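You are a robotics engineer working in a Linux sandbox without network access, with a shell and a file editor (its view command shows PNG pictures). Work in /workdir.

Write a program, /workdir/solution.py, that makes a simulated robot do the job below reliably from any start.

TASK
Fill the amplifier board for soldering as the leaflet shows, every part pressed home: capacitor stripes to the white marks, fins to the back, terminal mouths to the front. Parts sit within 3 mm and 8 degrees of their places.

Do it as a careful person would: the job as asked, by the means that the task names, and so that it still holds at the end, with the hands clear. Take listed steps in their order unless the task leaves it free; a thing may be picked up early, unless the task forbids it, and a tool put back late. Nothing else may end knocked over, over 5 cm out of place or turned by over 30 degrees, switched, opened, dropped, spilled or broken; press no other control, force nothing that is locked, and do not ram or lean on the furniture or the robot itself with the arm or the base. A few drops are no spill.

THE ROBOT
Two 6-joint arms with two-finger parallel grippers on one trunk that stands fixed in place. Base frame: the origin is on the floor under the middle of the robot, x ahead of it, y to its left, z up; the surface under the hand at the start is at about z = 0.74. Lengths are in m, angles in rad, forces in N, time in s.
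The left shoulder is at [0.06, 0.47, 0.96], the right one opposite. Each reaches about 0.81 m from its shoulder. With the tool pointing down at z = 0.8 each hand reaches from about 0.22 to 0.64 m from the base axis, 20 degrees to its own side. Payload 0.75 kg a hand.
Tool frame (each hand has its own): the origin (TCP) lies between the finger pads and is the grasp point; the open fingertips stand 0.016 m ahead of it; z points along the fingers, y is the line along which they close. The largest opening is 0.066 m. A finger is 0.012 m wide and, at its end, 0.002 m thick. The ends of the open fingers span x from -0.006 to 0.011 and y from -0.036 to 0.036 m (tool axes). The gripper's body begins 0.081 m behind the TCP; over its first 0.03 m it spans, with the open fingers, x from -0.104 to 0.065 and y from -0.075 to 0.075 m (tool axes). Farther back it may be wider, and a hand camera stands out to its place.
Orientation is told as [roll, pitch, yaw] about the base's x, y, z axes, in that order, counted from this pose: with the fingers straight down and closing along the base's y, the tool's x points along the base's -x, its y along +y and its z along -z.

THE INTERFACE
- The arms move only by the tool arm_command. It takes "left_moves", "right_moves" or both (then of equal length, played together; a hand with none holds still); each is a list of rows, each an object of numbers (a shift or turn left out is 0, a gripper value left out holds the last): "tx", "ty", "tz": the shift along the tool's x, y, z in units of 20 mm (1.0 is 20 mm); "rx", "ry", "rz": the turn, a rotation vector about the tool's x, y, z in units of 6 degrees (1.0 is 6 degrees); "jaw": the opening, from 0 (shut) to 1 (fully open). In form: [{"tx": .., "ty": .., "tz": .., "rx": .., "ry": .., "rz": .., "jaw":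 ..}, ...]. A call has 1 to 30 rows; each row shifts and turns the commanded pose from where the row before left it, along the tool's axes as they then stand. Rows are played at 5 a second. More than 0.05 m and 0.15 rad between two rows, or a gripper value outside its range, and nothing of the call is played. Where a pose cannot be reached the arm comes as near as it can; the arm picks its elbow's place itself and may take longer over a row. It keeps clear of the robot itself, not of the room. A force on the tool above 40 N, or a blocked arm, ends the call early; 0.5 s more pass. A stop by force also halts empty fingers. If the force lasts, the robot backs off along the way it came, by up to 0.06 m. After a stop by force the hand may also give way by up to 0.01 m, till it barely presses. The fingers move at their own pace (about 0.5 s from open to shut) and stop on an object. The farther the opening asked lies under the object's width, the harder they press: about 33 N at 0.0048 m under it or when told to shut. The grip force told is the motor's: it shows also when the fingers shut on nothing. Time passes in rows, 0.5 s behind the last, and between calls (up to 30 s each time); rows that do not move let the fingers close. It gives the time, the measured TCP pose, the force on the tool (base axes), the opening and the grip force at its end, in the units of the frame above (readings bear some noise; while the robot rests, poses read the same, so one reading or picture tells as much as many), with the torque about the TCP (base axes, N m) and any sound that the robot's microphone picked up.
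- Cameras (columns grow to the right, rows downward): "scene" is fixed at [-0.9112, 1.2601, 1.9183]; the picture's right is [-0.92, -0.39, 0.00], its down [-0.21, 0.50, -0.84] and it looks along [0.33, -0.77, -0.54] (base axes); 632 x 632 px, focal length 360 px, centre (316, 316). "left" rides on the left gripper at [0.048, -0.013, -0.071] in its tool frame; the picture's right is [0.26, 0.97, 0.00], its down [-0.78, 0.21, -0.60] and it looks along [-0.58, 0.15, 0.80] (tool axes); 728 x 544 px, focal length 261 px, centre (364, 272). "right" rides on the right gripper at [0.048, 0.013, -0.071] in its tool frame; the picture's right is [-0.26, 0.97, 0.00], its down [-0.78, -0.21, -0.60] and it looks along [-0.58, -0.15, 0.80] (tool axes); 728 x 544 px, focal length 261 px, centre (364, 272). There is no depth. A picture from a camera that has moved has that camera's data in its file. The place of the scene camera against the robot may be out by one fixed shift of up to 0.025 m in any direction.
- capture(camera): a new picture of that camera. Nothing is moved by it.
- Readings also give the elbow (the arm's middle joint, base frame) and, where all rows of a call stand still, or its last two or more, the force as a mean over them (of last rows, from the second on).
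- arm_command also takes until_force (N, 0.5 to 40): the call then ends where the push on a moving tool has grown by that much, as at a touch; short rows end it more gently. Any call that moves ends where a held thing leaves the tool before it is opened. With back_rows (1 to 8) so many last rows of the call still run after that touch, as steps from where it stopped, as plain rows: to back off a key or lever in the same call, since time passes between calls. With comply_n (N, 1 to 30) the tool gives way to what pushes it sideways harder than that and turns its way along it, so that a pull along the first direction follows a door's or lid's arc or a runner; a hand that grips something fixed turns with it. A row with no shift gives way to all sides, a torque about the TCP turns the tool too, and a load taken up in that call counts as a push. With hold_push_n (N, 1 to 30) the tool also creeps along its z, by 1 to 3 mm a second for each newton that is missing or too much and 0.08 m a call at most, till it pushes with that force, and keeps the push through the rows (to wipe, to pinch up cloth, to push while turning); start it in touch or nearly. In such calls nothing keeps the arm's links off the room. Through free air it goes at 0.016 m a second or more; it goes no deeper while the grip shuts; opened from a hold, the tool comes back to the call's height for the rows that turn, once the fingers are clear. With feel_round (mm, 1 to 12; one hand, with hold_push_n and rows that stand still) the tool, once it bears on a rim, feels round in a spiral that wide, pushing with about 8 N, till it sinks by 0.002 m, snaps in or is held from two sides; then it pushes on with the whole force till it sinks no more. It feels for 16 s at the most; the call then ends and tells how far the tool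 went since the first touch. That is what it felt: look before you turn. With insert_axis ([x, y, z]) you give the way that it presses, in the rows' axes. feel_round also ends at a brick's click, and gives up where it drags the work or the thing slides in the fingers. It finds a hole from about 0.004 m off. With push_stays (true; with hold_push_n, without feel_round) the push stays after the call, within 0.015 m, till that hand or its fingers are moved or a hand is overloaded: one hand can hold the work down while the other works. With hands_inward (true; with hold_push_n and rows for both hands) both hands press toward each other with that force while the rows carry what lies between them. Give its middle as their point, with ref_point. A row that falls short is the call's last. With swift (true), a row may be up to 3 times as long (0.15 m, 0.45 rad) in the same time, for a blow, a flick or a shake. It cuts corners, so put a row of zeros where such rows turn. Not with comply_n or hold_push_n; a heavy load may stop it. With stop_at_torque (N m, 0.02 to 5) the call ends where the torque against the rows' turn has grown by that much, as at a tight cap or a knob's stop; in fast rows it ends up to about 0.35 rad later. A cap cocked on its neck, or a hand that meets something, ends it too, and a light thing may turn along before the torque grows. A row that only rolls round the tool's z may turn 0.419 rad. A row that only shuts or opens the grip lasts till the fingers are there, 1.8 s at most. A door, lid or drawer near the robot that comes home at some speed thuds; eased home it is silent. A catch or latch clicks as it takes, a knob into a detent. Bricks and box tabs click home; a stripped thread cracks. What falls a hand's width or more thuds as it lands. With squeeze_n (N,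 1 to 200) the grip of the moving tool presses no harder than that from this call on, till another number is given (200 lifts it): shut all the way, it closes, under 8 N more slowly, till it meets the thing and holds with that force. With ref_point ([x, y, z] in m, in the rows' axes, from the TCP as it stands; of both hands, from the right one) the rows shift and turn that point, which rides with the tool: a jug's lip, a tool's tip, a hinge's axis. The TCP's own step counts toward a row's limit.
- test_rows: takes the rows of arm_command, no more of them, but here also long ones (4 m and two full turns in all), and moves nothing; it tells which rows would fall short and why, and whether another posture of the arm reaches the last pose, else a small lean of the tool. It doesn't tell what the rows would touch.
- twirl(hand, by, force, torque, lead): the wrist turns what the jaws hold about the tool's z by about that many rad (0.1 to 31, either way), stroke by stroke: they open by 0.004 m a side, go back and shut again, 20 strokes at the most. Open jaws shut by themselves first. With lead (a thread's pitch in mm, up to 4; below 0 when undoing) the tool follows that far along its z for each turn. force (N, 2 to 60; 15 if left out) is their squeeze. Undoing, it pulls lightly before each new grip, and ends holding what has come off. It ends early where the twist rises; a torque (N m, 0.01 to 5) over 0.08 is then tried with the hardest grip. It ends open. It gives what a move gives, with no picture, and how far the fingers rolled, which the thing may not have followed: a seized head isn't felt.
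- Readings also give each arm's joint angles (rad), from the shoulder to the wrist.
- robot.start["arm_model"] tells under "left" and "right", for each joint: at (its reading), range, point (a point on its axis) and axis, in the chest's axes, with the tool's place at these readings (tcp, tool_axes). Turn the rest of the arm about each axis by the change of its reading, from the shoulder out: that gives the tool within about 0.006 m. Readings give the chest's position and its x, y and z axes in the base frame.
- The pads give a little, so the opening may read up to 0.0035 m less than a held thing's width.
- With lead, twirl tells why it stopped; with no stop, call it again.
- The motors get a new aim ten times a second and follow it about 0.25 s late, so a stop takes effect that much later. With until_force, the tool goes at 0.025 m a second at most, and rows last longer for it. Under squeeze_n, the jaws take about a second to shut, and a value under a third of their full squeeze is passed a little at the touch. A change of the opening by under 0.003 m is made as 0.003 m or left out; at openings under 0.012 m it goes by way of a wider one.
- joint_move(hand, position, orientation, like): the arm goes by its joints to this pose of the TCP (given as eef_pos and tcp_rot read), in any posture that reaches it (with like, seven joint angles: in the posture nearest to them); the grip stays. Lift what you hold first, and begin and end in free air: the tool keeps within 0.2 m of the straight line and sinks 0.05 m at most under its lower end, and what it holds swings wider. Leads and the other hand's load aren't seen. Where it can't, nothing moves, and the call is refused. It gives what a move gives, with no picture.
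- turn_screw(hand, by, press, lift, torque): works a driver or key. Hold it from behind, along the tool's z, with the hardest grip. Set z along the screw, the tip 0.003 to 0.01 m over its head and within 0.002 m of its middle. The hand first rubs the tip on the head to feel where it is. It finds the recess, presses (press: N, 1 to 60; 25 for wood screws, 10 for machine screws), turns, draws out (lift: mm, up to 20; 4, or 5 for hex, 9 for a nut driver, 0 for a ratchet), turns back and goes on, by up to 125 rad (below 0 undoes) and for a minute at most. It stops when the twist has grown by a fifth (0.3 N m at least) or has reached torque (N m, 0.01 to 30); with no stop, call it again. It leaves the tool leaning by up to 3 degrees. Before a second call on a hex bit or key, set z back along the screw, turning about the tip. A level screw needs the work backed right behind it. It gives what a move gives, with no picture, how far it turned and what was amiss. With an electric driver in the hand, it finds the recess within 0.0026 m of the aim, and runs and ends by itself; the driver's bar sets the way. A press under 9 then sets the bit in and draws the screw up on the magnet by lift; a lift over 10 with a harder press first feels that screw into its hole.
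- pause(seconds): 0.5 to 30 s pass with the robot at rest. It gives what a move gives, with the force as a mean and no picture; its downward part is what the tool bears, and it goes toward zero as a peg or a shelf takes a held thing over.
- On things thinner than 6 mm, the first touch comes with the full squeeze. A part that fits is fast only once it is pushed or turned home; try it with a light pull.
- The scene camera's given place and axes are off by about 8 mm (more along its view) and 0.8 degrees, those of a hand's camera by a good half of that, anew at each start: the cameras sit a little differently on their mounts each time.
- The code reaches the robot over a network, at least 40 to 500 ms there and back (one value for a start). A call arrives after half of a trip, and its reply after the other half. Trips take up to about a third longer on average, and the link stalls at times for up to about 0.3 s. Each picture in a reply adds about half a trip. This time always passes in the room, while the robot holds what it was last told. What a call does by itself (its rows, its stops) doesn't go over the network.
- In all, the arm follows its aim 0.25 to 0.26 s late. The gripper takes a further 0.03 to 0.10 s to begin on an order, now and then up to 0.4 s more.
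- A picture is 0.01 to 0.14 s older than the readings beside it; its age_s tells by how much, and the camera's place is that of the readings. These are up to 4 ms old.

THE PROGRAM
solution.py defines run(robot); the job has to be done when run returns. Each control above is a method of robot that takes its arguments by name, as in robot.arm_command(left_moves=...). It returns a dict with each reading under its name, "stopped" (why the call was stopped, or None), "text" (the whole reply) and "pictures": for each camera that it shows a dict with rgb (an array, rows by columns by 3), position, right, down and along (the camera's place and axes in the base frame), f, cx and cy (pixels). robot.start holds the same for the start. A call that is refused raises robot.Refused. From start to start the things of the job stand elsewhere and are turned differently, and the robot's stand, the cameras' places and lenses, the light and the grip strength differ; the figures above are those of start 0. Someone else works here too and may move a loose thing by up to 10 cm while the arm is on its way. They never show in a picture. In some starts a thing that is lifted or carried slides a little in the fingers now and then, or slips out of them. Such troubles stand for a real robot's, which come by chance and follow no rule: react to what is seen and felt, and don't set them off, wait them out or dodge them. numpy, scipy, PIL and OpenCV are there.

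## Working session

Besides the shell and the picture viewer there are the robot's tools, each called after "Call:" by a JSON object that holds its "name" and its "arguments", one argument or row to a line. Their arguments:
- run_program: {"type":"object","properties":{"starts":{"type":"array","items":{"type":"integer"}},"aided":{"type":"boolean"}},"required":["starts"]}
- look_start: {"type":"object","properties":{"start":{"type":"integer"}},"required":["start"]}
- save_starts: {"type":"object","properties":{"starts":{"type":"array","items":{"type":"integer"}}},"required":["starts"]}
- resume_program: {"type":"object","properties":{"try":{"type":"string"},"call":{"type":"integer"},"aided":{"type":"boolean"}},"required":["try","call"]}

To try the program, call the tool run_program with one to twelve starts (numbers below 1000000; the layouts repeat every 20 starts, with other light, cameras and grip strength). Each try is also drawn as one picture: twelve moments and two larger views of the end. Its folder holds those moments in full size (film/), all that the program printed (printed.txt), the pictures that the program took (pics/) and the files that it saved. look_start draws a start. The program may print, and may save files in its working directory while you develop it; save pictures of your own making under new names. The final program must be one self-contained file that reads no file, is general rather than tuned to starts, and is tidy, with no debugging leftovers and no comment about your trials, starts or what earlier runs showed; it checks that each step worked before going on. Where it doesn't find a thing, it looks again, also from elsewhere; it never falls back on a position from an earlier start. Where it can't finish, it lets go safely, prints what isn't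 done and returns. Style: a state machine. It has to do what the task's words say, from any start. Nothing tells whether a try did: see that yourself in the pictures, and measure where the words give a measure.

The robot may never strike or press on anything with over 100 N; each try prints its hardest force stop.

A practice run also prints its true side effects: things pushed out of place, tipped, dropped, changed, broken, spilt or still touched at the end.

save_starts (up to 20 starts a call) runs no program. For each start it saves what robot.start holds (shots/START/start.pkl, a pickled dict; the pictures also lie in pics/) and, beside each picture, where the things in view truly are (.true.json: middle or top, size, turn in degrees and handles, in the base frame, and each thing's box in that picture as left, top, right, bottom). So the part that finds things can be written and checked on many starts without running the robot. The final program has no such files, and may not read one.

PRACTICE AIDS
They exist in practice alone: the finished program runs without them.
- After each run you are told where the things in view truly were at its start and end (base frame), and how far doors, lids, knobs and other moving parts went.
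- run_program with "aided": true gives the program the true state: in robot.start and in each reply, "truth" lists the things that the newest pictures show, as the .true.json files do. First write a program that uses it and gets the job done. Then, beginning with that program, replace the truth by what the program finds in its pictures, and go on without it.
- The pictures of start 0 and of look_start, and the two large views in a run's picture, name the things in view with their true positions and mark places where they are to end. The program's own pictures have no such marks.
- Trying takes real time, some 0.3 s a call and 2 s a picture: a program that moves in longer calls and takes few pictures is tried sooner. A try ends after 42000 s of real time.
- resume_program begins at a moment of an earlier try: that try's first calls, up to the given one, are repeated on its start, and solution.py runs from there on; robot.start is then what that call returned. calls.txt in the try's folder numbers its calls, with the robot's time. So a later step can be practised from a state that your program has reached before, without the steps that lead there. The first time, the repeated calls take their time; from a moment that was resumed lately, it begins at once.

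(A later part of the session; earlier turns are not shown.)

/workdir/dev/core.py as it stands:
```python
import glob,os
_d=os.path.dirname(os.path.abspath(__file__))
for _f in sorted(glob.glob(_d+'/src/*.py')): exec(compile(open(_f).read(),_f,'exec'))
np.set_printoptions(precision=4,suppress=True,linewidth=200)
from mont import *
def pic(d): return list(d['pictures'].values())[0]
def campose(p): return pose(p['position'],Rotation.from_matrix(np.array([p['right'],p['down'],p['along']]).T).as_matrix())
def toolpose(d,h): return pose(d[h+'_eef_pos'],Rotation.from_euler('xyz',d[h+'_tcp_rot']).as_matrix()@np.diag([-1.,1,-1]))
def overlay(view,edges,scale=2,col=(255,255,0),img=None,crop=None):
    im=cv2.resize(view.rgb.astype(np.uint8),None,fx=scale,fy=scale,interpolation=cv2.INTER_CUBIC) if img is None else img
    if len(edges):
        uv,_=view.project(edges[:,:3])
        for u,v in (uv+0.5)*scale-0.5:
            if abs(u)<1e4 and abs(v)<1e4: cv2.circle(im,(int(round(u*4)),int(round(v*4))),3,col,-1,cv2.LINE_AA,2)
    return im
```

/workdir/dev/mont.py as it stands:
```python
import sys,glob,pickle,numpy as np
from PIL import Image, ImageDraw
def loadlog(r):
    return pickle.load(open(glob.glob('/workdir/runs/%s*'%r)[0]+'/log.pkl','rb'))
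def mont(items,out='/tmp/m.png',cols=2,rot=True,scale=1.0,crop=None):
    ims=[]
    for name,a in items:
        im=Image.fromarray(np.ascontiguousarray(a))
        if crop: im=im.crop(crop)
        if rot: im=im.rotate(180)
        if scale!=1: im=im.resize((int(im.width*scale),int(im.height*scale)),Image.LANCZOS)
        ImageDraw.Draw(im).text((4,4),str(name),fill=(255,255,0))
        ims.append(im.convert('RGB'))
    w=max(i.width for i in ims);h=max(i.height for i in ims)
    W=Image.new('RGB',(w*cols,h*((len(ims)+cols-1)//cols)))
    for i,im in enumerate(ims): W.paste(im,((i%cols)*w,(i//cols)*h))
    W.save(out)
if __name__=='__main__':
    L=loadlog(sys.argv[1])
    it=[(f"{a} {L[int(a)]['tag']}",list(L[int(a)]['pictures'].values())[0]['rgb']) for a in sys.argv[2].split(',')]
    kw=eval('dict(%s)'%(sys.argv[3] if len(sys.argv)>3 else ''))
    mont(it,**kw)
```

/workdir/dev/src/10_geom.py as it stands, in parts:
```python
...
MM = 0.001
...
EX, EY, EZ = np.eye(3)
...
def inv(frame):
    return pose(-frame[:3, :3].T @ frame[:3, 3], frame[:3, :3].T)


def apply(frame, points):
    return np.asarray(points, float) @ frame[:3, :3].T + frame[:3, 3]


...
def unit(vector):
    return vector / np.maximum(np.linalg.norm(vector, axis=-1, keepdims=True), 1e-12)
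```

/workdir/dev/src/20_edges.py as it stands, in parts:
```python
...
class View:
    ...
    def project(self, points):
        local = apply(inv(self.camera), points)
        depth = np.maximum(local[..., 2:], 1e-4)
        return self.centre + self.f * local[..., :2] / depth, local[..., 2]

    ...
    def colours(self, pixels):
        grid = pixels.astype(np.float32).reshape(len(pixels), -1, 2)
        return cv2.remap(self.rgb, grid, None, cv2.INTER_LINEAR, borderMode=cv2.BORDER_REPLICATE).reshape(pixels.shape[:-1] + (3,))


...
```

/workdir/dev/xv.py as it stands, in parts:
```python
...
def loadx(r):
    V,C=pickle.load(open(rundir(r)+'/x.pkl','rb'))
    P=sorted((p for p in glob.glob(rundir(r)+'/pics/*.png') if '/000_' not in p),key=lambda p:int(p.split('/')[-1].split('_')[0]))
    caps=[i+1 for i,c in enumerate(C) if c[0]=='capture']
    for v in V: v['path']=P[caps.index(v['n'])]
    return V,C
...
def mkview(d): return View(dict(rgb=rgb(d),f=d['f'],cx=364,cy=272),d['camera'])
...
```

```bash
cd /workdir/dev; cat ed.py lg2.py st1.py t15.py | head -150; ls /workdir; ls /workdir/tries 2>/dev/null | tail -12
```

```text
def sub(f,a,b):
    f='/workdir/dev/'+(f if '.' in f else [x for x in __import__('glob').glob('src/%s*'%f,root_dir='/workdir/dev')][0]); s=open(f).read(); assert s.count(a)==1,(f,a,s.count(a)); open(f,'w').write(s.replace(a,b))
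def between(f,a,b,new):
    f='/workdir/dev/'+(f if '.' in f else [x for x in __import__('glob').glob('src/%s*'%f,root_dir='/workdir/dev')][0]); s=open(f).read(); assert s.count(a)==1,(f,a,s.count(a)); i=s.index(a); j=s.index(b,i) if b else len(s); open(f,'w').write(s[:i]+new+s[j:])
import re,sys,glob
# compact log: run, regex of errands
def lines(r):
    for l in open(glob.glob('/workdir/runs/%s*/log.txt'%r)[0]):
        yield re.sub(r' \]',']',re.sub(r'\[ ','[',re.sub(' +',' ',l.rstrip())))
def short(l):
    m=re.match(r' (\w+) v(\d+) .*mv (\S+) fit (\S*) (\[.*?\]) (\[.*?\]) gap (\S+) ?(\(\[(\S+), (\S+)\], (\S+), (\S+), (\S+)\))?',l)
    if m:
        t='' if not m[8] else ' T %d,%d y%d t%s z%d'%(float(m[9])*1e3+.5,round(float(m[10])*1e3),float(m[11]),m[12],float(m[13])*1e3+.5)
        return ' %s%s %s %s%s%s'%(m[1][:3],m[2],max(m[4].split('/')),m[5],m[6],t)
    return l[:150]
if __name__=='__main__':
    on=False; skip=sys.argv[3] if len(sys.argv)>3 else 'appro|grasp v|carry|RECOVER ->'
    for l in lines(sys.argv[1]):
        if re.match('[a-z]',l): on=re.search(sys.argv[2],l) is not None
        if on and not re.match(' ?(%s)'%skip,l): print(short(l))
from lg2 import *
import collections
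ok=collections.Counter(); bad=collections.Counter()
for r in sys.argv[1:]:
    L=list(lines(r)); head=''; nb=0
    for i,l in enumerate(L):
        if re.match('[a-z]',l): head=l; nb=0
        if l.startswith(' inse '):
            k=head.split(' [')[0]
            if 'S' in l: ok[k]+=1; continue
            bad[k]+=1; nb+=1
            if bad[k]>14 or nb>2: continue
            h=re.match(r'(.*?) (\[.*?\]) \[.*?\] (\w)\w+ (.*) ->',head)
            print(r[9:],h[1][:5],h[2],h[3],h[4],'|',L[i-1].split('] [')[0][6:],'|',l[6:120],'|',short(L[i+1]).split(' ',2)[-1][:70])
print(ok,bad)
from xv import *
L=eval(sys.argv[1]); kw=eval('dict(%s)'%(sys.argv[2] if len(sys.argv)>2 else '')); cols=kw.pop('cols',3); ims=[]
for r,i in L:
    V,_=loadx(r); d=V[i]; P=None
    if kw.get('P')=='held': 
        k2=dict(kw); k2['P']=[F[:3,3]+[0,0,.005] for n,F,h in d['parts'] if h][0]
    else: k2=kw
    ims.append(('%s %d %s'%(r[4:],i,d['tag']),zoom(d,**k2)))
mont(ims,cols=cols,rot=False)
dev
log.txt
pics
runs
shots
solution.py
start0
```

View /workdir/start0/pics/000_scene.png

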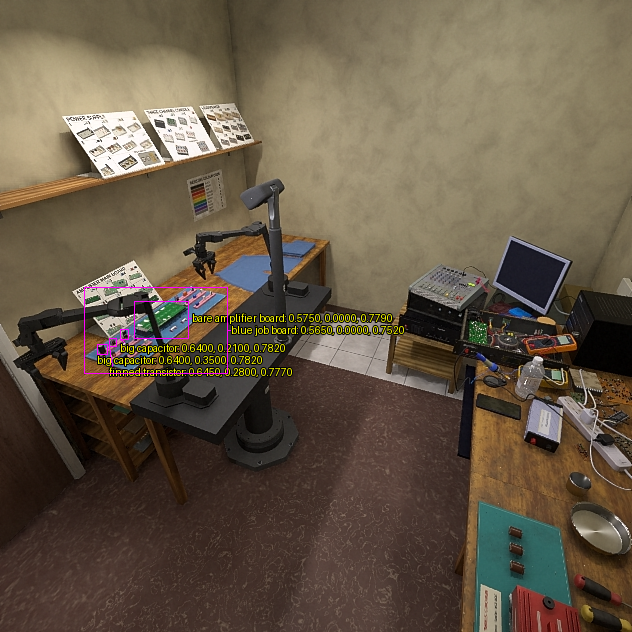

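```bash
cd /workdir/dev; ls ../runs | tail -9; ls ../runs/$(ls ../runs | tail -1); du -sh ../runs; df -h /workdir | tail -1; python3 st1.py 023_start3 023_start7 023_start8 023_start9 023_start11 023_start13 | cut -c1-230
```

```text
022_start9
023_start11
023_start13
023_start3
023_start4
023_start5
023_start7
023_start8
023_start9
calls.txt
film
film.png
log.txt
pics
printed.txt
solution.py
x.pkl
3.6G	../runs
/dev/vda        252G  5.1G   77G   7% /
3 recti [0. 110.] l hd -0 ln 21 h 13 | [-1. 0.3 5.8 | 5:0.3,-0.7,5.6(10) 10:0.5,-0.6,5.4(17) 14:0.6,-0.5,5.2(22) 18:0.5,-0.1,4.2(27) 22:0.6,-0.0,3.7(27) | 0.61 [-1.3 0.8 -2.2][-0.4 -2.4 -1.7] T 573,109 y-90 t3 z791
3 coil [0. -108.] r hd 40 ln 15 h 13 | [-0.9 0.6 5.6 | 5:-0.3,1.0,5.5(13) 10:-0.3,0.9,5.1(17) 14:-2.8,-0.5,-1.6(15) | 0.65 [-0.3 0.4 -4.2][-0.3 -7.1 0.1] T 571,-110 y-89 t11 z785
3 coil [0. -108.] r hd 40 ln 15 h 13 | [-1. -0.3 6.3 | 5:-0.7,0.2,4.3(8) 10:-1.2,-0.2,1.7(11) 14:-2.7,-0.0,-4.1(16) | 0.62 [1. 0.3 -2.2][-0.4 -6.6 0.1] T 571,-110 y-89 t11 z785
3 coil [0. -108.] r hd 40 ln 15 h 13 | [-0.4 -0.8 11.7 | 5:0.3,-0.3,10.4(10) 10:0.3,-0.7,7.5(12) 14:-0.9,-0.5,3.3(16) | 0.73 [-1.1 -0.2 0.2][1.1 -2.3 -0.2] T 573,-109 y-89 t5 z787
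3 coil [-43. -47.] l hd -50 ln 36 h 13 | [0.4 -0.2 7.3 | 5:-0.1,0.3,4.7(8) 10:0.2,0.5,3.3(13) 14:-0.5,0.4,1.6(14) | 0.47 [-0.8 1.2 0.][-0.7 -1.6 -0.] T 529,-47 y-90 t3 z785
3 resis [0. -3.] l hd -0 ln 54 h 21 | [-0.8 0.7 8.5 | 5:-0.5,0.5,8.3(11) 10:0.3,0.4,8.0(17) 14:0.3,0.7,7.6(21) 18:0.1,0.6,7.5(24) 22:0.7,0.9,6.9(28) | 0.53 [3. -0.1 -5.2][-1. 8.7 -0.6] T 574,-3 y-97 t20 z790
3 resis [0. -3.] l hd -0 ln 54 h 21 | [0.3 0.8 8.9 | 5:-0.1,0.0,8.9(9) 10:-0.4,0.4,7.3(15) 14:-0.3,0.7,6.9(19) 18:-1.6,1.5,4.0(23) 18:-2.0,1.0,1.8(22) 18:-2.4,0.8,-0.8 | 0.35 [0. 0. 0.][0. 0. 0.] T 576,-3 y-96 t13 z789
3 slim  [0. 62.] l hd 160 ln -24 h 9 | [0.7 -0.7 6.7 | 5:-1.2,0.4,6.4(14) | 0.69 [0.4 0.2 0.3][0.6 4.3 -0.9] T 573,60 y-86 t4 z791
3 mediu [-43. 18.] r hd 60 ln 30 h 17 | [-0.2 0.4 8.7 | 5:-0.6,-0.7,6.1(6) 10:-0.5,-0.7,5.9(15) 14:-0.7,-1.0,5.5(21) 18:-1.1,-1.0,4.6(24) 22:-1.8,-1.3,3.6(26) 22:-2.3,-1. | 0.49 [-2.1 -0.3 -4.][0.8 -5. -1.4] T 528,15 y-87 t1 z792
7 fuse [-43. 113.2] l hd -90 ln 9 h 5 | [-0.2 -0.5 4.7 | 5:0.3,0.3,4.0(8) 10:0.0,0.1,3.3(15) 14:-0.3,0.2,-1.2(17) | 0.55 [-0.3 0. -0.7][0. -6.5 0.2] T 531,113 y-90 t13 z795
7 fuse [-43. 113.2] l hd 90 ln 9 h 5 | [-0.3 -0.3 4.3 | 5:-0.2,0.2,3.5(10) 10:-0.1,0.3,1.7(14) 14:-0.2,0.3,-0.8(18) | 0.82 [0.1 0.2 0.9][0.3 8.4 0.3] T 531,113 y90 t14 z795
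7 fuse [-43. 62.2] l hd 90 ln -21 h 6 | [0.1 -0.4 3.7 | 5:-0.2,-0.2,3.2(9) 10:0.2,-0.3,2.4(16) 14:0.7,-0.1,-1.6(20) | 0.62 [0.2 -0.3 0.2][-0. -2.3 -0.4] T 530,63 y-90 t14 z795
7 relay [43. -112.] r hd 180 ln -30 h 13 | [1. -0.3 10. | 5:0.2,2.4,5.0(8) | 0.83 [0.7 -0.2 -0.5][0.8 -0.1 0.2] T 613,-111 y-90 t5 z791
7 relay [43. -112.] r hd 180 ln -30 h 13 | [-0.1 0.1 5.8 | 5:-0.2,-0.3,5.5(11) 10:-0.1,-0.3,5.4(15) 14:0.1,-0.1,5.1(21) 18:0.6,-0.1,4.6(27) 22:0.6,-0.2,4.3(29) | 0.84 [0.6 -0.3 -0.4][0.4 0.1 0.5] T 612,-109 y-91 t6 z791
7 resis [0. -65.] r hd -0 ln 30 h 21 | [-1. -0. 7.4 | 5:-1.2,0.1,7.3(11) 10:-1.1,0.2,7.1(17) 14:-0.2,0.3,6.9(19) 18:0.9,0.0,6.3(23) | 0.72 [2.2 0. -2.8][-0.2 7. -0.5] T 570,-62 y-89 t11 z791
7 trans [41. -20.] r hd 41 ln 39 h 13 | [-0.3 -0. 7.8 | 5:-0.2,0.1,6.7(8) 10:0.7,0.3,5.1(14) 14:0.5,0.4,4.0(16) | 0.46 [0.1 0.2 -1.4][1.3 4.5 1.5] T 616,-17 y-92 t4 z787
8 recti [0. 110.] l hd -0 ln 21 h 13 | [-1. -0.1 6.2 | 5:-0.6,-0.1,6.1(8) 10:-0.7,-0.1,5.9(16) 14:-1.3,0.0,5.3(20) 18:-1.3,0.1,5.1(25) 22:-1.1,0.3,4.4(29) | 0.61 [-0. 0.1 -1.8][-1.1 5.5 -0.5] T 571,110 y-89 t4 z792
8 mediu [43. 23.] r hd 50 ln 51 h 21 | [-1. -0.2 7.7 | 5:-0.2,0.5,7.4(9) 10:-0.0,0.4,7.3(15) 14:0.1,0.4,7.1(20) 18:0.0,0.5,7.0(23) 22:-0.4,0.3,6.4(31) | 0.55 [-1. -0.1 0.9][-0. -3. -0.3] T 616,23 y-93 t5 z791
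8 trans [41. -20.] r hd 41 ln 42 h 17 | [-0.1 -0.4 8.4 | 5:-0.3,-0.3,6.3(7) 10:0.0,-0.2,5.8(15) 14:0.4,-0.1,5.1(18) | 0.42 [0.2 0.6 -0.8][0.4 2.2 2.] T 617,-21 y-93 t1 z790
8 trans [41. -20.] r hd 41 ln 42 h 17 | [0.1 -0.1 7.9 | 5:-0.0,-0.1,7.5(10) 10:0.3,0.3,6.5(15) 14:0.3,0.1,5.4(19) | 0.41 [-0.4 0.3 -0.5][0.6 5. 2.] T 617,-20 y-93 t2 z790
9 fuse [-43. 113.2] l hd -90 ln 6 h 5 | [-0.3 0.5 3.7 | 5:-0.4,-0.2,3.1(8) 10:-0.3,0.2,1.5(14) 14:0.1,0.1,-1.7(17) | 0.63 [-0.3 0.1 1.7][0. 8.3 -0.1] T 531,113 y-90 t13 z795
9 fuse [-43. 113.2] l hd -90 ln 6 h 5 | [0.6 0.3 5.4 | 5:-0.0,0.5,4.2(9) 10:-0.1,0.7,3.0(13) 14:-0.3,0.7,0.3(16) 18:-0.3,0.5,-1.2(22) | 0.49 [-0.1 0.1 0.3][0.2 -7.2 0.4] T 531,113 y-90 t13 z795
9 fuse [-43. 62.2] l hd -90 ln 21 h 6 | [0.2 -0.3 4.2 | 5:1.1,0.4,2.7(10) | 0.55 [-0.5 -0.1 0.3][0.1 -2.5 0.2] T 531,62 y-90 t12 z798
9 fuse [-43. 62.2] l hd -90 ln 21 h 6 | [0.1 -0.2 3.6 | 5:0.2,0.2,3.1(9) 10:-0.1,0.4,0.2(13) 14:-0.1,0.4,-0.8(18) | 0.52 [0.7 0.1 1.3][0.4 7.9 0.8] T 531,64 y-90 t13 z795
9 relay [43. -112.] r hd 180 ln -30 h 13 | [0.9 0. 10.1 | 5:-1.3,0.2,10.1(9) | 0.87 [0.2 0.1 -0.3][-0.8 -0.2 -0.2] T 616,-111 y-91 t2 z792
9 coil [0. -108.] r hd 30 ln 18 h 13 | [0.4 0.3 6.8 | 5:0.1,0.1,4.6(9) 10:0.2,-0.1,3.4(13) 14:-0.2,-0.1,2.0(15) | 0.45 [-1.2 -0.8 0.][-0.6 1. 0.] T 567,-108 y-91 t3 z785
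9 coil [-43. -47.] l hd -50 ln 33 h 13 | [0.6 0.7 5.7 | 5:0.1,2.0,4.3(9) 10:0.3,2.2,4.0(16) 14:-0.0,1.7,3.4(21) | 0.60 [-0.7 -0. -2.3][0. -0.8 0.2] T 527,-42 y-90 t1 z792
9 slim  [0. 62.] l hd 160 ln -21 h 9 | [0.5 0.9 6.6 | 5:-0.8,-0.6,5.9(11) 10:-0.6,-0.5,5.5(15) 14:0.1,-0.6,5.3(20) 18:0.2,-0.5,4.6(24) 22:0.3,-0.4,3.5(26) | 0.66 [-0.5 0.2 -4.][-3.2 -8.8 4.9] T 569,64 y-99 t10 z791
9 trans [41. -20.] r hd 41 ln 45 h 17 | [-0.2 0.2 8.3 | 5:-0.7,0.2,6.1(10) 10:-1.1,0.3,5.4(13) 14:-1.2,0.2,4.6(17) | 0.43 [-0.1 0. 0.9][-1. 3.3 0.1] T 615,-20 y-92 t1 z788
11 fuse [-43. 62.2] l hd 90 ln -21 h 6 | [-0. -0.4 4.7 | 5:-0.9,-0.2,3.6(12) | 0.66 [0.1 -0.3 -0.1][-0. 1.2 0.5] T 531,61 y-90 t12 z798
11 fuse [-43. 62.2] l hd 90 ln -21 h 6 | [-0.1 0.2 4.5 | 5:-0.1,-0.3,3.6(10) 10:-0.3,-0.5,0.8(15) 14:-0.5,-0.4,-0.2(20) 18:-0.1,-0.5,-1.6(23) | 0.65 [-0.1 -0.1 -0.6][0.1 -6.5 -0.4] T 531,63 y-90 t14 z795
11 coil [-43. -47.] l hd -50 ln 36 h 13 | [0.7 0.1 7.1 | 5:0.2,0.7,5.3(8) 10:-0.1,0.3,3.9(13) 14:0.2,0.1,2.0(17) | 0.54 [-0.2 -0.2 -0.8][0. -2.2 -0.4] T 530,-46 y-90 t2 z788
11 resis [0. -3.] l hd -0 ln 54 h 13 | [0.9 0.1 9.1 | 5:1.1,-0.7,8.9(8) | 0.66 [-1.9 0.2 1.7][0.5 -2.7 0.] T 574,-3 y-92 t0 z792
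11 resis [0. -3.] l hd -0 ln 54 h 13 | [-0. -1. 9.6 | 5:0.3,-1.2,9.5(10) 10:0.5,-1.4,9.1(17) | 0.63 [0.2 -0.1 -0.2][1.3 1.5 0.5] T 572,-6 y-91 t4 z792
11 resis [0. -3.] l hd -0 ln 57 h 17 | [0.6 -0.2 10.6 | 5:0.8,-0.4,10.3(12) 10:0.5,-0.5,10.1(17) 14:0.0,-0.5,10.1(21) 18:-0.2,-0.6,9.9(25) 22:-0.4,-0.6,9.6(30) | 0.56 [-0.1 0. -0.7][0.5 -0.5 -0.3] T 570,-4 y-90 t4 z792
11 resis [0. -3.] l hd -0 ln 57 h 17 | [-0.4 -0.5 10.6 | 5:-0.5,-1.3,10.3(11) | 0.57 [0.8 -0.4 -2.4][3.6 8.9 2.4] T 570,-4 y-91 t6 z791
11 resis [0. -3.] l hd -0 ln 57 h 17 | [0.7 -0.2 10.9 | 5:0.5,-0.6,10.7(9) 10:0.3,-0.8,10.4(14) 14:-0.1,-0.7,10.2(21) 18:-0.2,-0.8,10.3(27) 22:-0.4,-0.8,10.1(29) | 0.54 [-0.3 -0.2 -1.5][-0.7 2.6 -0.6] T 571,-7 y-92 t6 z791
11 resis [0. -3.] l hd -0 ln 57 h 17 | [1. 0.4 10.9 | 5:0.7,0.1,10.6(10) 10:0.3,0.1,10.2(16) 14:-0.0,0.1,10.0(21) 18:-0.2,0.0,9.8(25) 22:-0.3,-0.3,9.8(30) | 0.59 [0.4 -0.3 -2.6][-0.2 2.6 -0.9] T 572,-5 y-91 t9 z791
11 resis [0. -3.] l hd -0 ln 57 h 17 | [-0.8 -0.9 10.3 | 5:-0.8,-0.9,10.2(9) 10:-0.9,-1.0,10.0(15) | 0.54 [-0.1 -0. -0.8][-1. -1.5 -0.8] T 570,-4 y-94 t3 z792
13 fuse [-43. 113.2] l hd -90 ln 6 h 5 | [0.1 0.5 5.1 | 5:-0.2,0.2,4.4(6) 10:-0.3,0.7,2.6(14) 14:-0.3,0.6,1.5(17) 18:-0.5,0.4,-4.4(17) | 0.52 [-0.8 0.1 -0.1][0.2 -0.2 0.1] T 531,114 y-90 t9 z798
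13 coil [0. -108.] r hd -140 ln -15 h 9 | [0.4 -0.2 5.7 | 5:-0.5,0.2,4.6(9) 10:0.2,-0.4,-0.4(11) 14:1.8,-0.2,-5.4(15) | 0.60 [0.2 -0.2 1.][-0.3 -1.4 -0.] T 573,-108 y-90 t2 z787
13 coil [-43. -47.] l hd -50 ln 36 h 13 | [-0.3 0.4 7.4 | 5:-0.1,-0.3,5.7(7) 10:0.1,-0.3,4.4(13) 14:-0.1,0.0,1.8(15) | 0.40 [-1. 1.4 0.2][0.9 -1.4 -0.] T 529,-46 y-90 t3 z785
13 slim  [-43. -15.] r hd 60 ln 24 h 13 | [0.5 -0.4 6.7 | 5:-0.0,-0.3,6.4(9) 10:-0.1,0.1,6.0(13) 14:-0.7,0.3,5.0(16) 18:-3.0,0.8,-0.1(21) 18:-3.4,0.7,-1.2(23) | 0.62 [0. -0.2 -0.3][1.3 -6. 0.2] T 527,-17 y-89 t11 z786
13 trans [41. -20.] r hd 41 ln 42 h 17 | [-0. 0.8 8.5 | 5:0.1,0.5,6.9(5) 10:0.4,0.4,5.9(12) 14:0.5,0.2,4.0(17) | 0.41 [0. -0. 0.4][-0.5 5.6 -0.] T 621,-20 y-91 t5 z787
Counter({'resistor': 19, 'terminal block': 12, 'fuse': 11, 'medium capacitor': 10, 'big capacitor': 10, 'slim capacitor': 9, 'transistor': 7, 'rectifier': 6, 'coil': 6, 'relay': 5}) Counter({'resistor': 52, 'fuse': 10, 'coil': 9, 
```

```bash
cd /workdir/dev; cat xv.py; python3 lg2.py 023_start13 '.' 'RECOVER ->|appro|grasp v|carry|relea' | cut -c1-170 | head -120
```

```text
from core import *
import sys,glob,pickle
KINDS={k.name:k for k in(FUSE,)+PINNED}
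def rundir(r): return glob.glob('/workdir/runs/%s*'%r)[0]
def loadx(r):
    V,C=pickle.load(open(rundir(r)+'/x.pkl','rb'))
    P=sorted((p for p in glob.glob(rundir(r)+'/pics/*.png') if '/000_' not in p),key=lambda p:int(p.split('/')[-1].split('_')[0]))
    caps=[i+1 for i,c in enumerate(C) if c[0]=='capture']
    for v in V: v['path']=P[caps.index(v['n'])]
    return V,C
def rgb(d): return np.array(Image.open(d['path']).convert('RGB'))
def mkview(d): return View(dict(rgb=rgb(d),f=d['f'],cx=364,cy=272),d['camera'])
def zoom(d,P=None,half=60,s=3.5,ov=True,g=0.7,board=False):
    v=mkview(d); P=apply(d['tool'],mm(0,0,15)) if P is None else P
    u,w=v.project(np.array(P))[0]; M=np.array([[-s,0,s*u+half*s],[0,-s,s*w+half*s]]); n=int(2*half*s)
    im=((cv2.warpAffine(rgb(d),M,(n,n),flags=cv2.INTER_CUBIC)/255)**g*255).astype(np.uint8)
    def dots(Q,c):
        for p in v.project(Q)[0]@M[:,:2].T+M[:,2]:
            if np.abs(p).max()<1e4: cv2.circle(im,(int(p[0]*4),int(p[1]*4)),4,c,-1,cv2.LINE_AA,2)
    if ov:
        for name,F,held in d['parts']:
            if np.linalg.norm(F[:3,3]-P)>0.07: continue
            k=KINDS[name]; dots(apply(F,k.outline(apply(inv(F),v.camera[:3,3]))[::3,:3]),(255,255,0))
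            dots(apply(F,np.array([[0,y,-PIN_LENGTH] for y in k.pins]).reshape(-1,3)),(255,0,0))
    if board:
        for b in Board.solids[3:]: dots(apply(d['board'],b.edges(apply(inv(d['board']),v.camera[:3,3]))[:,:3]),(0,255,255))
    return im
if __name__=='__main__':
    V,_=loadx(sys.argv[1]); sel=eval(sys.argv[2]) if len(sys.argv)>2 else range(len(V)); kw=eval('dict(%s)'%(sys.argv[3] if len(sys.argv)>3 else ''))
    cols=kw.pop('cols',4); mont([('%d %s'%(i,V[i]['tag']),zoom(V[i],**kw)) for i in sel],cols=cols,rot=False)
stock 20 59 183 big 75,350f big 76,210 tran76,-210 medi0,210 medi75,-350 tran76,280 slim-75,-350 term-75,-210 term0,-280f coil0,-210 rela75,-280f resi
fuse [-43. 113.2] [-105.7 45.5] left hd -90 ln 6 h 5 -> board call 59 t 184
 ins29 0.53 [0. -0.1 -0.1][-0. 0. -0.] T 531,112 y-90 t11 z808
 land [0.1 0.5 5.1] [-0.2 -0.3 0.1] calls 16
 inse 5:-0.2,0.2,4.4(6) 10:-0.3,0.7,2.6(14) 14:-0.3,0.6,1.5(17) 18:-0.5,0.4,-4.4(17)
 ins30 0.52 [-0.8 0.1 -0.1][0.2 -0.2 0.1] T 531,114 y-90 t9 z798
 pus32 0.67 [-0.3 0.4 0.8][1.3 -0.3 0.2] T 531,114 y-90 t9 z798
 push 5:-0.1,0.1,-0.4(9) 10:-1.4,-0.5,-3.0(10)S
 pus33 0.51 [-0.2 0.6 0.1][0.5 -0.2 0.6] T 531,114 y-90 t32 z794
 PUSH -> CHOOSE 111 home 1
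fuse [-43. 62.2] [-105.6 -45.] left hd -90 ln 21 h 6 -> board call 111 t 330
 ins37 0.64 [0.2 -0.1 -0.3][-0. 0.2 -0.1] T 529,61 y-90 t13 z811
 land [0.2 0.2 4.5] [-0.1 -0.1 -0.2] calls 9
 inse 5:0.2,0.0,3.4(10) 10:0.1,0.1,0.9(14) 14:-0.3,0.5,-1.9(18)S
terminal block [-43. -82.] [-75. -209.7] right hd -0 ln 15 h 13 -> board call 150 t 423
 ins42 0.53 [-0.1 -0.2 0.3][0.9 0.3 0.3] T 530,-82 y-88 t2 z802
 land [0.4 -0.4 6.3] [0. -0.1 -0.] calls 16
 inse 5:1.0,-1.2,4.4(4) 10:1.2,-1.5,2.4(13) 14:1.3,-1.3,0.1(17) 18:1.0,-1.3,-1.5(21)S
terminal block [-43. -117.] [0.2 -280.] right hd -90 ln -6 h 9 -> board call 191 t 540
 ins47 0.51 [0. -0.1 0.2][0.1 0.5 -0.] T 532,-118 y-91 t1 z805
 land [0.3 0.8 6.9] [0.2 -0.1 0.1] calls 2
 inse 5:-0.4,0.4,4.7(8) 10:0.2,0.4,0.3(10)S
 exa49 0.68 [0.1 -0.1 0.1][-0.5 -0.7 -0.8] T 640,-280 y90 t0 z758
 EXAMINE -> CHOOSE 218 home 4
relay [43. -112.] [75.4 -280.] right hd -0 ln -9 h 9 -> [-75. -230.] call 218 t 612
 set53 0.50 [-0.2 0. 0.5][-0.2 0.7 0.] T 490,-230 y-90 t3 z773
 land [-0.6 -0.7 5.6] [0. -0.1 -0.] calls 10
 set_ 3:-0.3,-0.3,3.9(5) 5:-0.1,-0.3,3.7(11) 7:0.1,-0.3,3.5(15)
 set54 0.53 [-0.3 0.2 0.6][-0.4 0.3 -0.2] T 490,-231 y-90 t2 z773
 land [0.4 1.1 5.4] [0.1 -0.2 0.1] calls 3
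 set_ 3:0.4,0.8,3.0(5) 5:0.3,0.8,2.9(9) 7:0.4,0.8,2.7(14)
 set55 0.55 [-0.3 0.2 0.6][-0.5 0.3 -0.3] T 489,-231 y-90 t2 z774
 land [0.3 1. 5.3] [0.2 -0.3 -0.1] calls 4
 set_ 3:-0.2,1.4,2.4(4) 5:-0.2,1.3,2.2(13) 7:-0.1,1.3,2.3(15)
relay [43. -112.] [-74.6 -229.1] right hd 180 ln -30 h 13 -> board call 269 t 734
 ins60 0.93 [0.1 -0. -0.4][0.2 -0.2 0.] T 617,-111 y-90 t2 z802
 land [0.7 -0.2 9.1] [-0.3 -0.2 0.] calls 4
 inse 5:-0.6,-0.3,8.0(10) 10:-0.4,0.0,7.0(13) 14:-0.4,0.1,5.8(19) 18:-0.2,0.5,3.0(21)S
rectifier [0. 110.] [-74.8 350.1] left hd 90 ln -24 h 9 -> board call 296 t 810
 ins65 0.86 [-0.1 -0. 0.][-0. -0.4 0.2] T 578,111 y-89 t0 z806
 land [-0.3 0. 6.6] [-0.1 -0.1 -0.1] calls 8
 inse 5:0.9,0.0,3.4(5) 10:1.1,0.2,-1.1(11)S
coil [0. -108.] [0.1 -209.9] right hd -140 ln -15 h 9 -> board call 330 t 914
 ins70 0.78 [-0.9 -0.6 0.1][1.7 -2.2 0.4] T 575,-107 y-90 t1 z804
 land [0.4 -0.2 5.7] [-0. -0.2 0.2] calls 8
 inse 5:-0.5,0.2,4.6(9) 10:0.2,-0.4,-0.4(11) 14:1.8,-0.2,-5.4(15)
 ins71 0.60 [0.2 -0.2 1.][-0.3 -1.4 -0.] T 573,-108 y-90 t2 z787
 pus73 0.45 [0.1 0.3 2.4][2.2 -0.4 0.] T 573,-108 y-90 t2 z787
 push 5:-1.4,0.9,1.2(12) 10:-2.1,2.1,-0.1(16) 10:-0.4,2.3,-0.3(13) 15:-0.7,1.8,-0.8(18)S
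 pus74 0.51 [-1.6 0.6 1.][0.2 -0.9 0.] T 572,-107 y-90 t4 z785
 PUSH -> CHOOSE 371 home 7
coil [-43. -47.] [0.2 350.] left hd -50 ln 36 h 13 -> board call 371 t 1061
 ins78 0.73 [0. -0. -0.][0. -0.1 -0.4] T 534,-43 y-88 t0 z805
 land [-0.3 0.4 7.4] [0.4 -0. -0.4] calls 5
 inse 5:-0.1,-0.3,5.7(7) 10:0.1,-0.3,4.4(13) 14:-0.1,0.0,1.8(15)
resistor [0. -3.] [-75. 210.] left hd -0 ln 51 h 13 -> board call 401 t 1151
 ins83 0.56 [-0.2 0.2 0.4][-0.5 -0.3 -1.] T 571,-2 y-89 t3 z798
 land [-0.3 0.9 6.] [0.3 -0.4 0.1] calls 5
 inse 5:-0.3,0.7,3.5(9) 10:-0.1,0.6,1.6(15) 14:-0.1,0.6,1.2(18) 18:-0.4,0.7,0.5(23) 22:-0.4,0.8,-1.7(23)S
resistor [0. 28.] [0.1 279.9] left hd -0 ln 42 h 17 -> board call 434 t 1251
 ins88 0.54 [-0.1 0.2 0.2][-0.3 0. -0.2] T 574,32 y-88 t1 z804
 land [-0.7 -1. 6.7] [0.1 -0.3 -0.4] calls 23
 inse 5:-0.5,-1.1,5.9(10) 10:-0.4,-1.3,5.3(16) 14:-0.1,0.2,-0.5(17)S
resistor [0. -34.] [-74.9 -280.] right hd -0 ln 42 h 13 -> board call 482 t 1388
 ins93 0.65 [-0.1 0.1 0.1][-0.2 0.1 0.2] T 575,-35 y-91 t1 z806
 land [0.4 0.5 6.9] [-0.1 -0.3 -0.] calls 5
 inse 5:0.1,0.8,4.8(7) 10:0.4,-0.2,-0.2(10)S
resistor [0. -65.] [0.1 -350.] right hd -0 ln 30 h 17 -> board call 512 t 1461
 ins98 0.62 [-0. 0. 0.1][-0.5 0.2 -0.1] T 578,-69 y-92 t2 z806
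 land [0.5 -0.2 8.5] [-0.2 -0.6 0.6] calls 16
 inse 5:0.4,-0.3,5.9(6) 10:0.4,-0.0,3.4(13) 14:0.2,-0.2,0.0(17)S
slim capacitor [0. 62.] [-74.9 279.9] left hd 150 ln -21 h 9 -> board call 559 t 1582
 ins103 0.55 [0.1 0.4 0.4][-0.6 0.6 -0.4] T 574,64 y-90 t1 z803
 land [0.3 0.3 5.4] [-0.2 0. 0.3] calls 9
 inse 5:-0.4,-0.3,3.8(8) 10:-0.2,-0.1,2.4(15) 14:0.1,-0.4,-0.1(16)S
slim capacitor [-43. -15.] [-75. -349.7] right hd 60 ln 24 h 13 -> board call 595 t 1692
 ins108 0.68 [0.1 -0.1 0.1][0.1 0.6 0.2] T 538,-19 y-92 t2 z809
 land [0.5 -0.4 6.7] [-0.2 -0.5 -0.] calls 5
 inse 5:-0.0,-0.3,6.4(9) 10:-0.1,0.1,6.0(13) 14:-0.7,0.3,5.0(16) 18:-3.0,0.8,-0.1(21) 18:-3.4,0.7,-1.2(23)
 ins109 0.62 [0. -0.2 -0.3][1.3 -6. 0.2] T 527,-17 y-89 t11 z786
 pus111 0.70 [-0.4 0.2 0.8][0.2 -0.4 -0.3] T 529,-17 y-90 t7 z787
 push 5:-0.6,0.1,2.4(11) 10:-2.1,-1.1,0.4(16) 10:-1.5,-1.7,0.2(15) 15:-1.6,-1.4,0.1(20) 15:-1.7,-1.3,0.1(21) 15:-1.8,-1.4,-0.1(19) 19:-1.8,-1.3,0.2(24
 pus112 0.63 [-0.7 -0.9 -0.5][3.2 0.9 -0.2] T 529,-17 y-90 t12 z785
 TROUBLE PUSH the slim capacitor isn't home call 649
 pus113 0.59 [-0.3 -0.1 0.][-0.2 0.1 -0.2] T 529,-17 y-90 t12 z785
 push 5:0.1,0.1,0.8(8) 10:0.2,-0.0,0.7(14) 15:0.2,-0.0,0.5(21) 19:0.1,-0.0,0.4(27) 23:0.1,0.3,0.1(32) 26:-0.3,0.7,0.0(35)
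 pus114 0.69 [0.5 0.6 0.2][0.5 0.2 -0.1] T 530,-17 y-90 t10 z785
 TROUBLE PUSH the slim capacitor isn't home call 669
 pus115 0.66 [-0.1 1.1 -0.5][-0.9 -0.2 1.2] T 530,-17 y-90 t10 z785
 push 5:0.0,0.2,1.3(8) 10:-0.5,0.4,0.7(17) 15:-0.7,0.6,0.6(21) 19:-1.6,1.5,0.7(23) 19:-1.5,1.8,0.4(26) 19:-1.4,2.2,0.4(24) 23:-1.8,2.4,0.1(26) 23:-1.7
 pus116 0.52 [-0.5 -1.1 -0.2][4.1 -1.5 -0.8] T 530,-16 y-90 t7 z785
 PUSH -> CHOOSE 690 home 14
medium capacitor [43. 23.] [0. 210.1] left hd -50 ln 42 h 21 -> board call 690 t 1977
 ins120 0.67 [-0.1 -0.2 -0.2][0.4 -1.1 0.7] T 617,22 y-90 t3 z801
 land [0.3 -0.4 7.8] [-0.7 -0.3 -0.3] calls 12
 inse 5:-0.0,0.1,5.5(8) 10:-0.2,0.3,3.5(13) 14:-1.0,0.4,0.2(15)S
medium capacitor [-43. 18.] [75.4 -349.7] right hd 60 ln 30 h 13 -> board call 731 t 2095
 ins125 0.57 [0.3 -0. -0.3][0. 0.9 -0.1] T 537,17 y-90 t3 z810
 land [0. 0.3 7.4] [0.1 -0.1 -0.3] calls 7
 inse 5:0.6,0.3,5.2(8) 10:0.6,0.1,3.2(12) 14:0.1,0.4,0.0(14)S
transistor [41. -20.] [75.8 280.] left hd -0 ln 9 h 9 -> [-156.2 40.] call 765 t 2191
 set130 0.45 [0. -0.1 -0.][0.3 0. 0.1] T 413,43 y-90 t1 z763
 land [0.6 -0.6 6.2] [-0.5 -0.3 -0.2] calls 6
 set_ 3:-2.0,2.3,-0.9(5)
transistor [41. -20.] [-158. 42.5] right hd 41 ln 42 h 17 -> board call 795 t 2246
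 ins135 0.43 [-0.1 -0.1 0.4][-0.6 0.3 0.] T 621,-19 y-89 t1 z803
 land [-0. 0.8 8.5] [0.4 -0.1 0.1] calls 13
 inse 5:0.1,0.5,6.9(5) 10:0.4,0.4,5.9(12) 14:0.5,0.2,4.0(17)
 ins136 0.41 [0. -0. 0.4][-0.5 5.6 -0.] T 621,-20 y-91 t5 z787
 pus138 0.53 [-0.1 -0.1 0.][0.1 -0.4 -0.] T 621,-19 y-90 t5 z787
 pus139 0.53 [0.1 0. 0.1][0.1 0. 0.1] T 621,-19 y-90 t5 z787
 TROUBLE PUSH the transistor isn't home call 842
 pus140 0.51 [-0.1 0. 0.1][-0. -0.4 0.2] T 621,-19 y-90 t5 z787
 pus141 0.51 [0.2 -0.2 0.1][-0.1 3.2 -0.1] T 622,-19 y-90 t7 z786
 TROUBLE PUSH the transistor isn't home call 851
 pus142 0.50 [-0. 0.1 0.1][0.5 0.4 -0.4] T 622,-19 y-90 t7 z786
 push 5:1.1,-0.5,4.6(8) 10:-1.4,2.4,-5.8(12)
 pus143 0.49 [-0.2 -0.4 -0.2][3.4 -1.3 -0.2] T 621,-21 y-90 t5 z787
 TROUBLE PUSH the transistor isn't home call 864
 pus144 0.53 [0.3 0.1 -0.3][-0.5 -0.4 0.4] T 621,-21 y-90 t5 z787
```

```bash
cd /workdir/dev; ls; python3 t15.py "[('023_start13',70),('023_start13',78),('023_start13',76),('023_start13',135),('023_start13',133),('023_start13',73)]" "half=55,s=4,ov=False"
```

```text
ba1.py
ba2.py
ba3.py
ba4.py
cl.py
core.py
dbg.py
e1.py
e2.py
e3.py
e4.py
ed.py
em1.py
fing.pkl
fing.py
fing2.py
hm.py
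hook.py
id1.py
kin.py
kk.py
lg.sh
lg2.py
lib0.py
mk.sh
mont.py
obs1.pkl
obs2.pkl
old
pa.py
pcb_ortho.png
pl1.py
pl2.py
pl3.py
plot.py
pm0.py
poses1.pkl
pv.py
rp.py
rp1.py
rp2.py
rs.py
rs2.py
rs3.py
src
st1.py
st2.py
st3.py
st4.py
st5.py
t1.py
t10.py
t11.py
t12.py
t13.py
t14.py
t15.py
t16.py
t2.py
t3.py
t4.py
t5.py
t6.py
t7.py
t8.py
t9.py
vis0.py
wm.pkl
wm0.py
x1.py
x2.py
x3.py
x4.py
x5.py
x5lib.py
x6.py
x7.py
x8.py
xlib.py
xv.py
```

View /tmp/m.png

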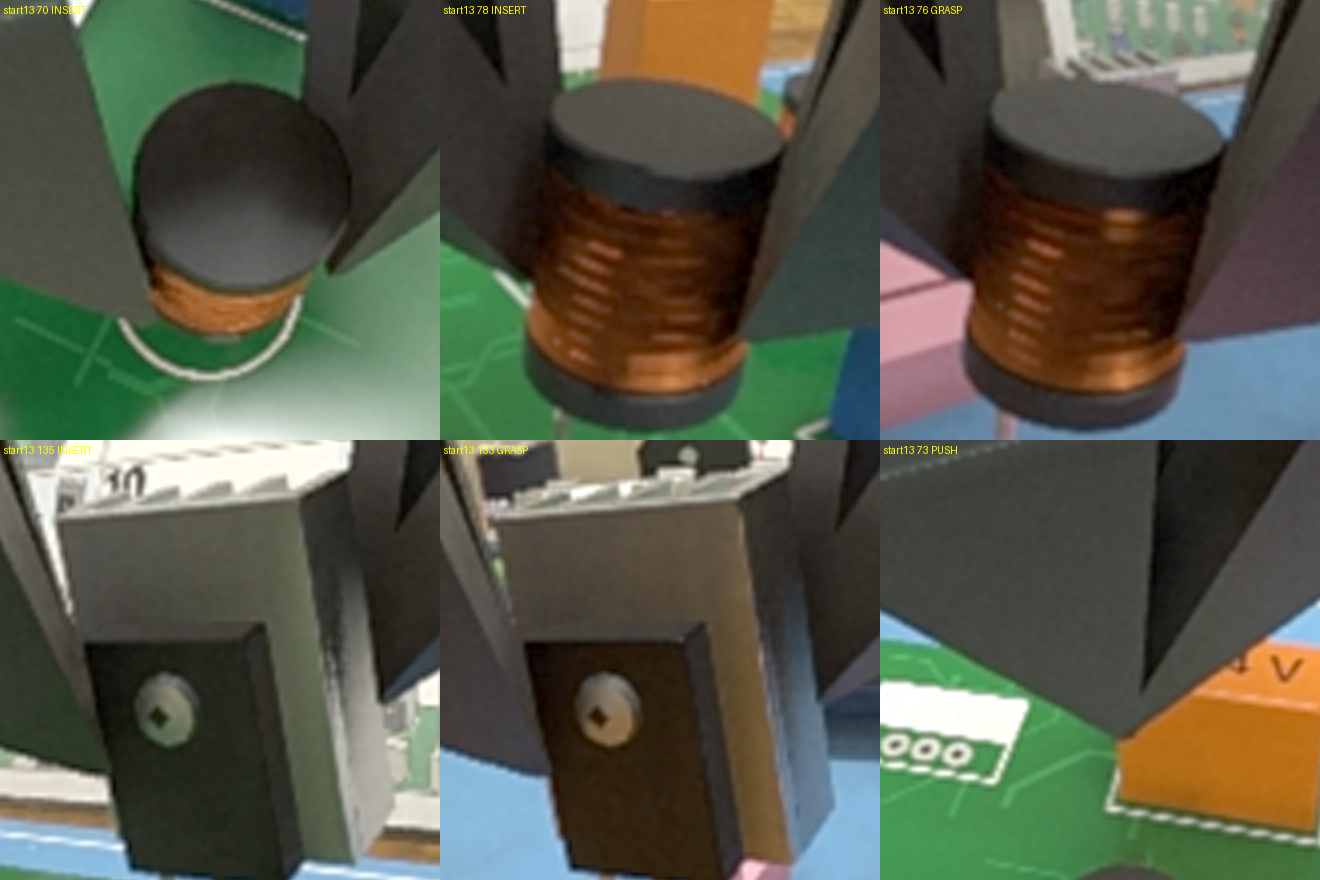

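```bash
cd /workdir/dev; cat core.py | head -20; mkdir -p old/v23; cp src/* dbg.py old/v23/; cat > t17.py <<'EOF'
from xv import *
# profile of colour along the coil's height in held / standing views
for r in ('023_start13','023_start9','023_start11','023_start7'):
    V,_=loadx(r)
    for i,d in enumerate(V):
        for n,F,h in d['parts']:
            if n=='coil' and h and d['tag']=='CARRY':
                v=mkview(d); eye=apply(inv(F),v.camera[:3,3]); a=np.arctan2(eye[1],eye[0])
                if unit(eye)[2]>0.75: continue
                z=np.arange(-2,23,0.1); prof=0
                for da in(-.5,-.25,0,.25,.5):
                    P=np.c_[np.full(len(z),8.85*np.cos(a+da)),np.full(len(z),8.85*np.sin(a+da)),z]*MM
                    c=v.colours(v.project(apply(F,P))[0]); prof=prof+c[:,0]-c[:,2]
                g=ndimage.gaussian_filter1d(prof,3,order=1)
                print(r,i,'low %.1f high %.1f'%(z[35+g[35:80].argmax()],z[160+g[160:235].argmin()]),'elev %.0f'%np.degrees(np.arcsin(unit(eye-10*MM*EZ)[2])))
EOF
python3 t17.py; python3 t15.py "[('023_start13',135),('023_start13',133),('023_start13',78),('023_start13',130),('023_start13',83),('023_start13',120)]" "half=73,s=3,ov=True"
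```

```text
import glob,os
_d=os.path.dirname(os.path.abspath(__file__))
for _f in sorted(glob.glob(_d+'/src/*.py')): exec(compile(open(_f).read(),_f,'exec'))
np.set_printoptions(precision=4,suppress=True,linewidth=200)
from mont import *
def pic(d): return list(d['pictures'].values())[0]
def campose(p): return pose(p['position'],Rotation.from_matrix(np.array([p['right'],p['down'],p['along']]).T).as_matrix())
def toolpose(d,h): return pose(d[h+'_eef_pos'],Rotation.from_euler('xyz',d[h+'_tcp_rot']).as_matrix()@np.diag([-1.,1,-1]))
def overlay(view,edges,scale=2,col=(255,255,0),img=None,crop=None):
    im=cv2.resize(view.rgb.astype(np.uint8),None,fx=scale,fy=scale,interpolation=cv2.INTER_CUBIC) if img is None else img
    if len(edges):
        uv,_=view.project(edges[:,:3])
        for u,v in (uv+0.5)*scale-0.5:
            if abs(u)<1e4 and abs(v)<1e4: cv2.circle(im,(int(round(u*4)),int(round(v*4))),3,col,-1,cv2.LINE_AA,2)
    return im
023_start13 77 low 3.6 high 18.0 elev 29
023_start9 81 low 3.5 high 17.8 elev 38
023_start9 86 low 3.5 high 18.3 elev 31
023_start11 81 low 3.5 high 18.1 elev 25
023_start7 96 low 3.6 high 17.9 elev 26
```

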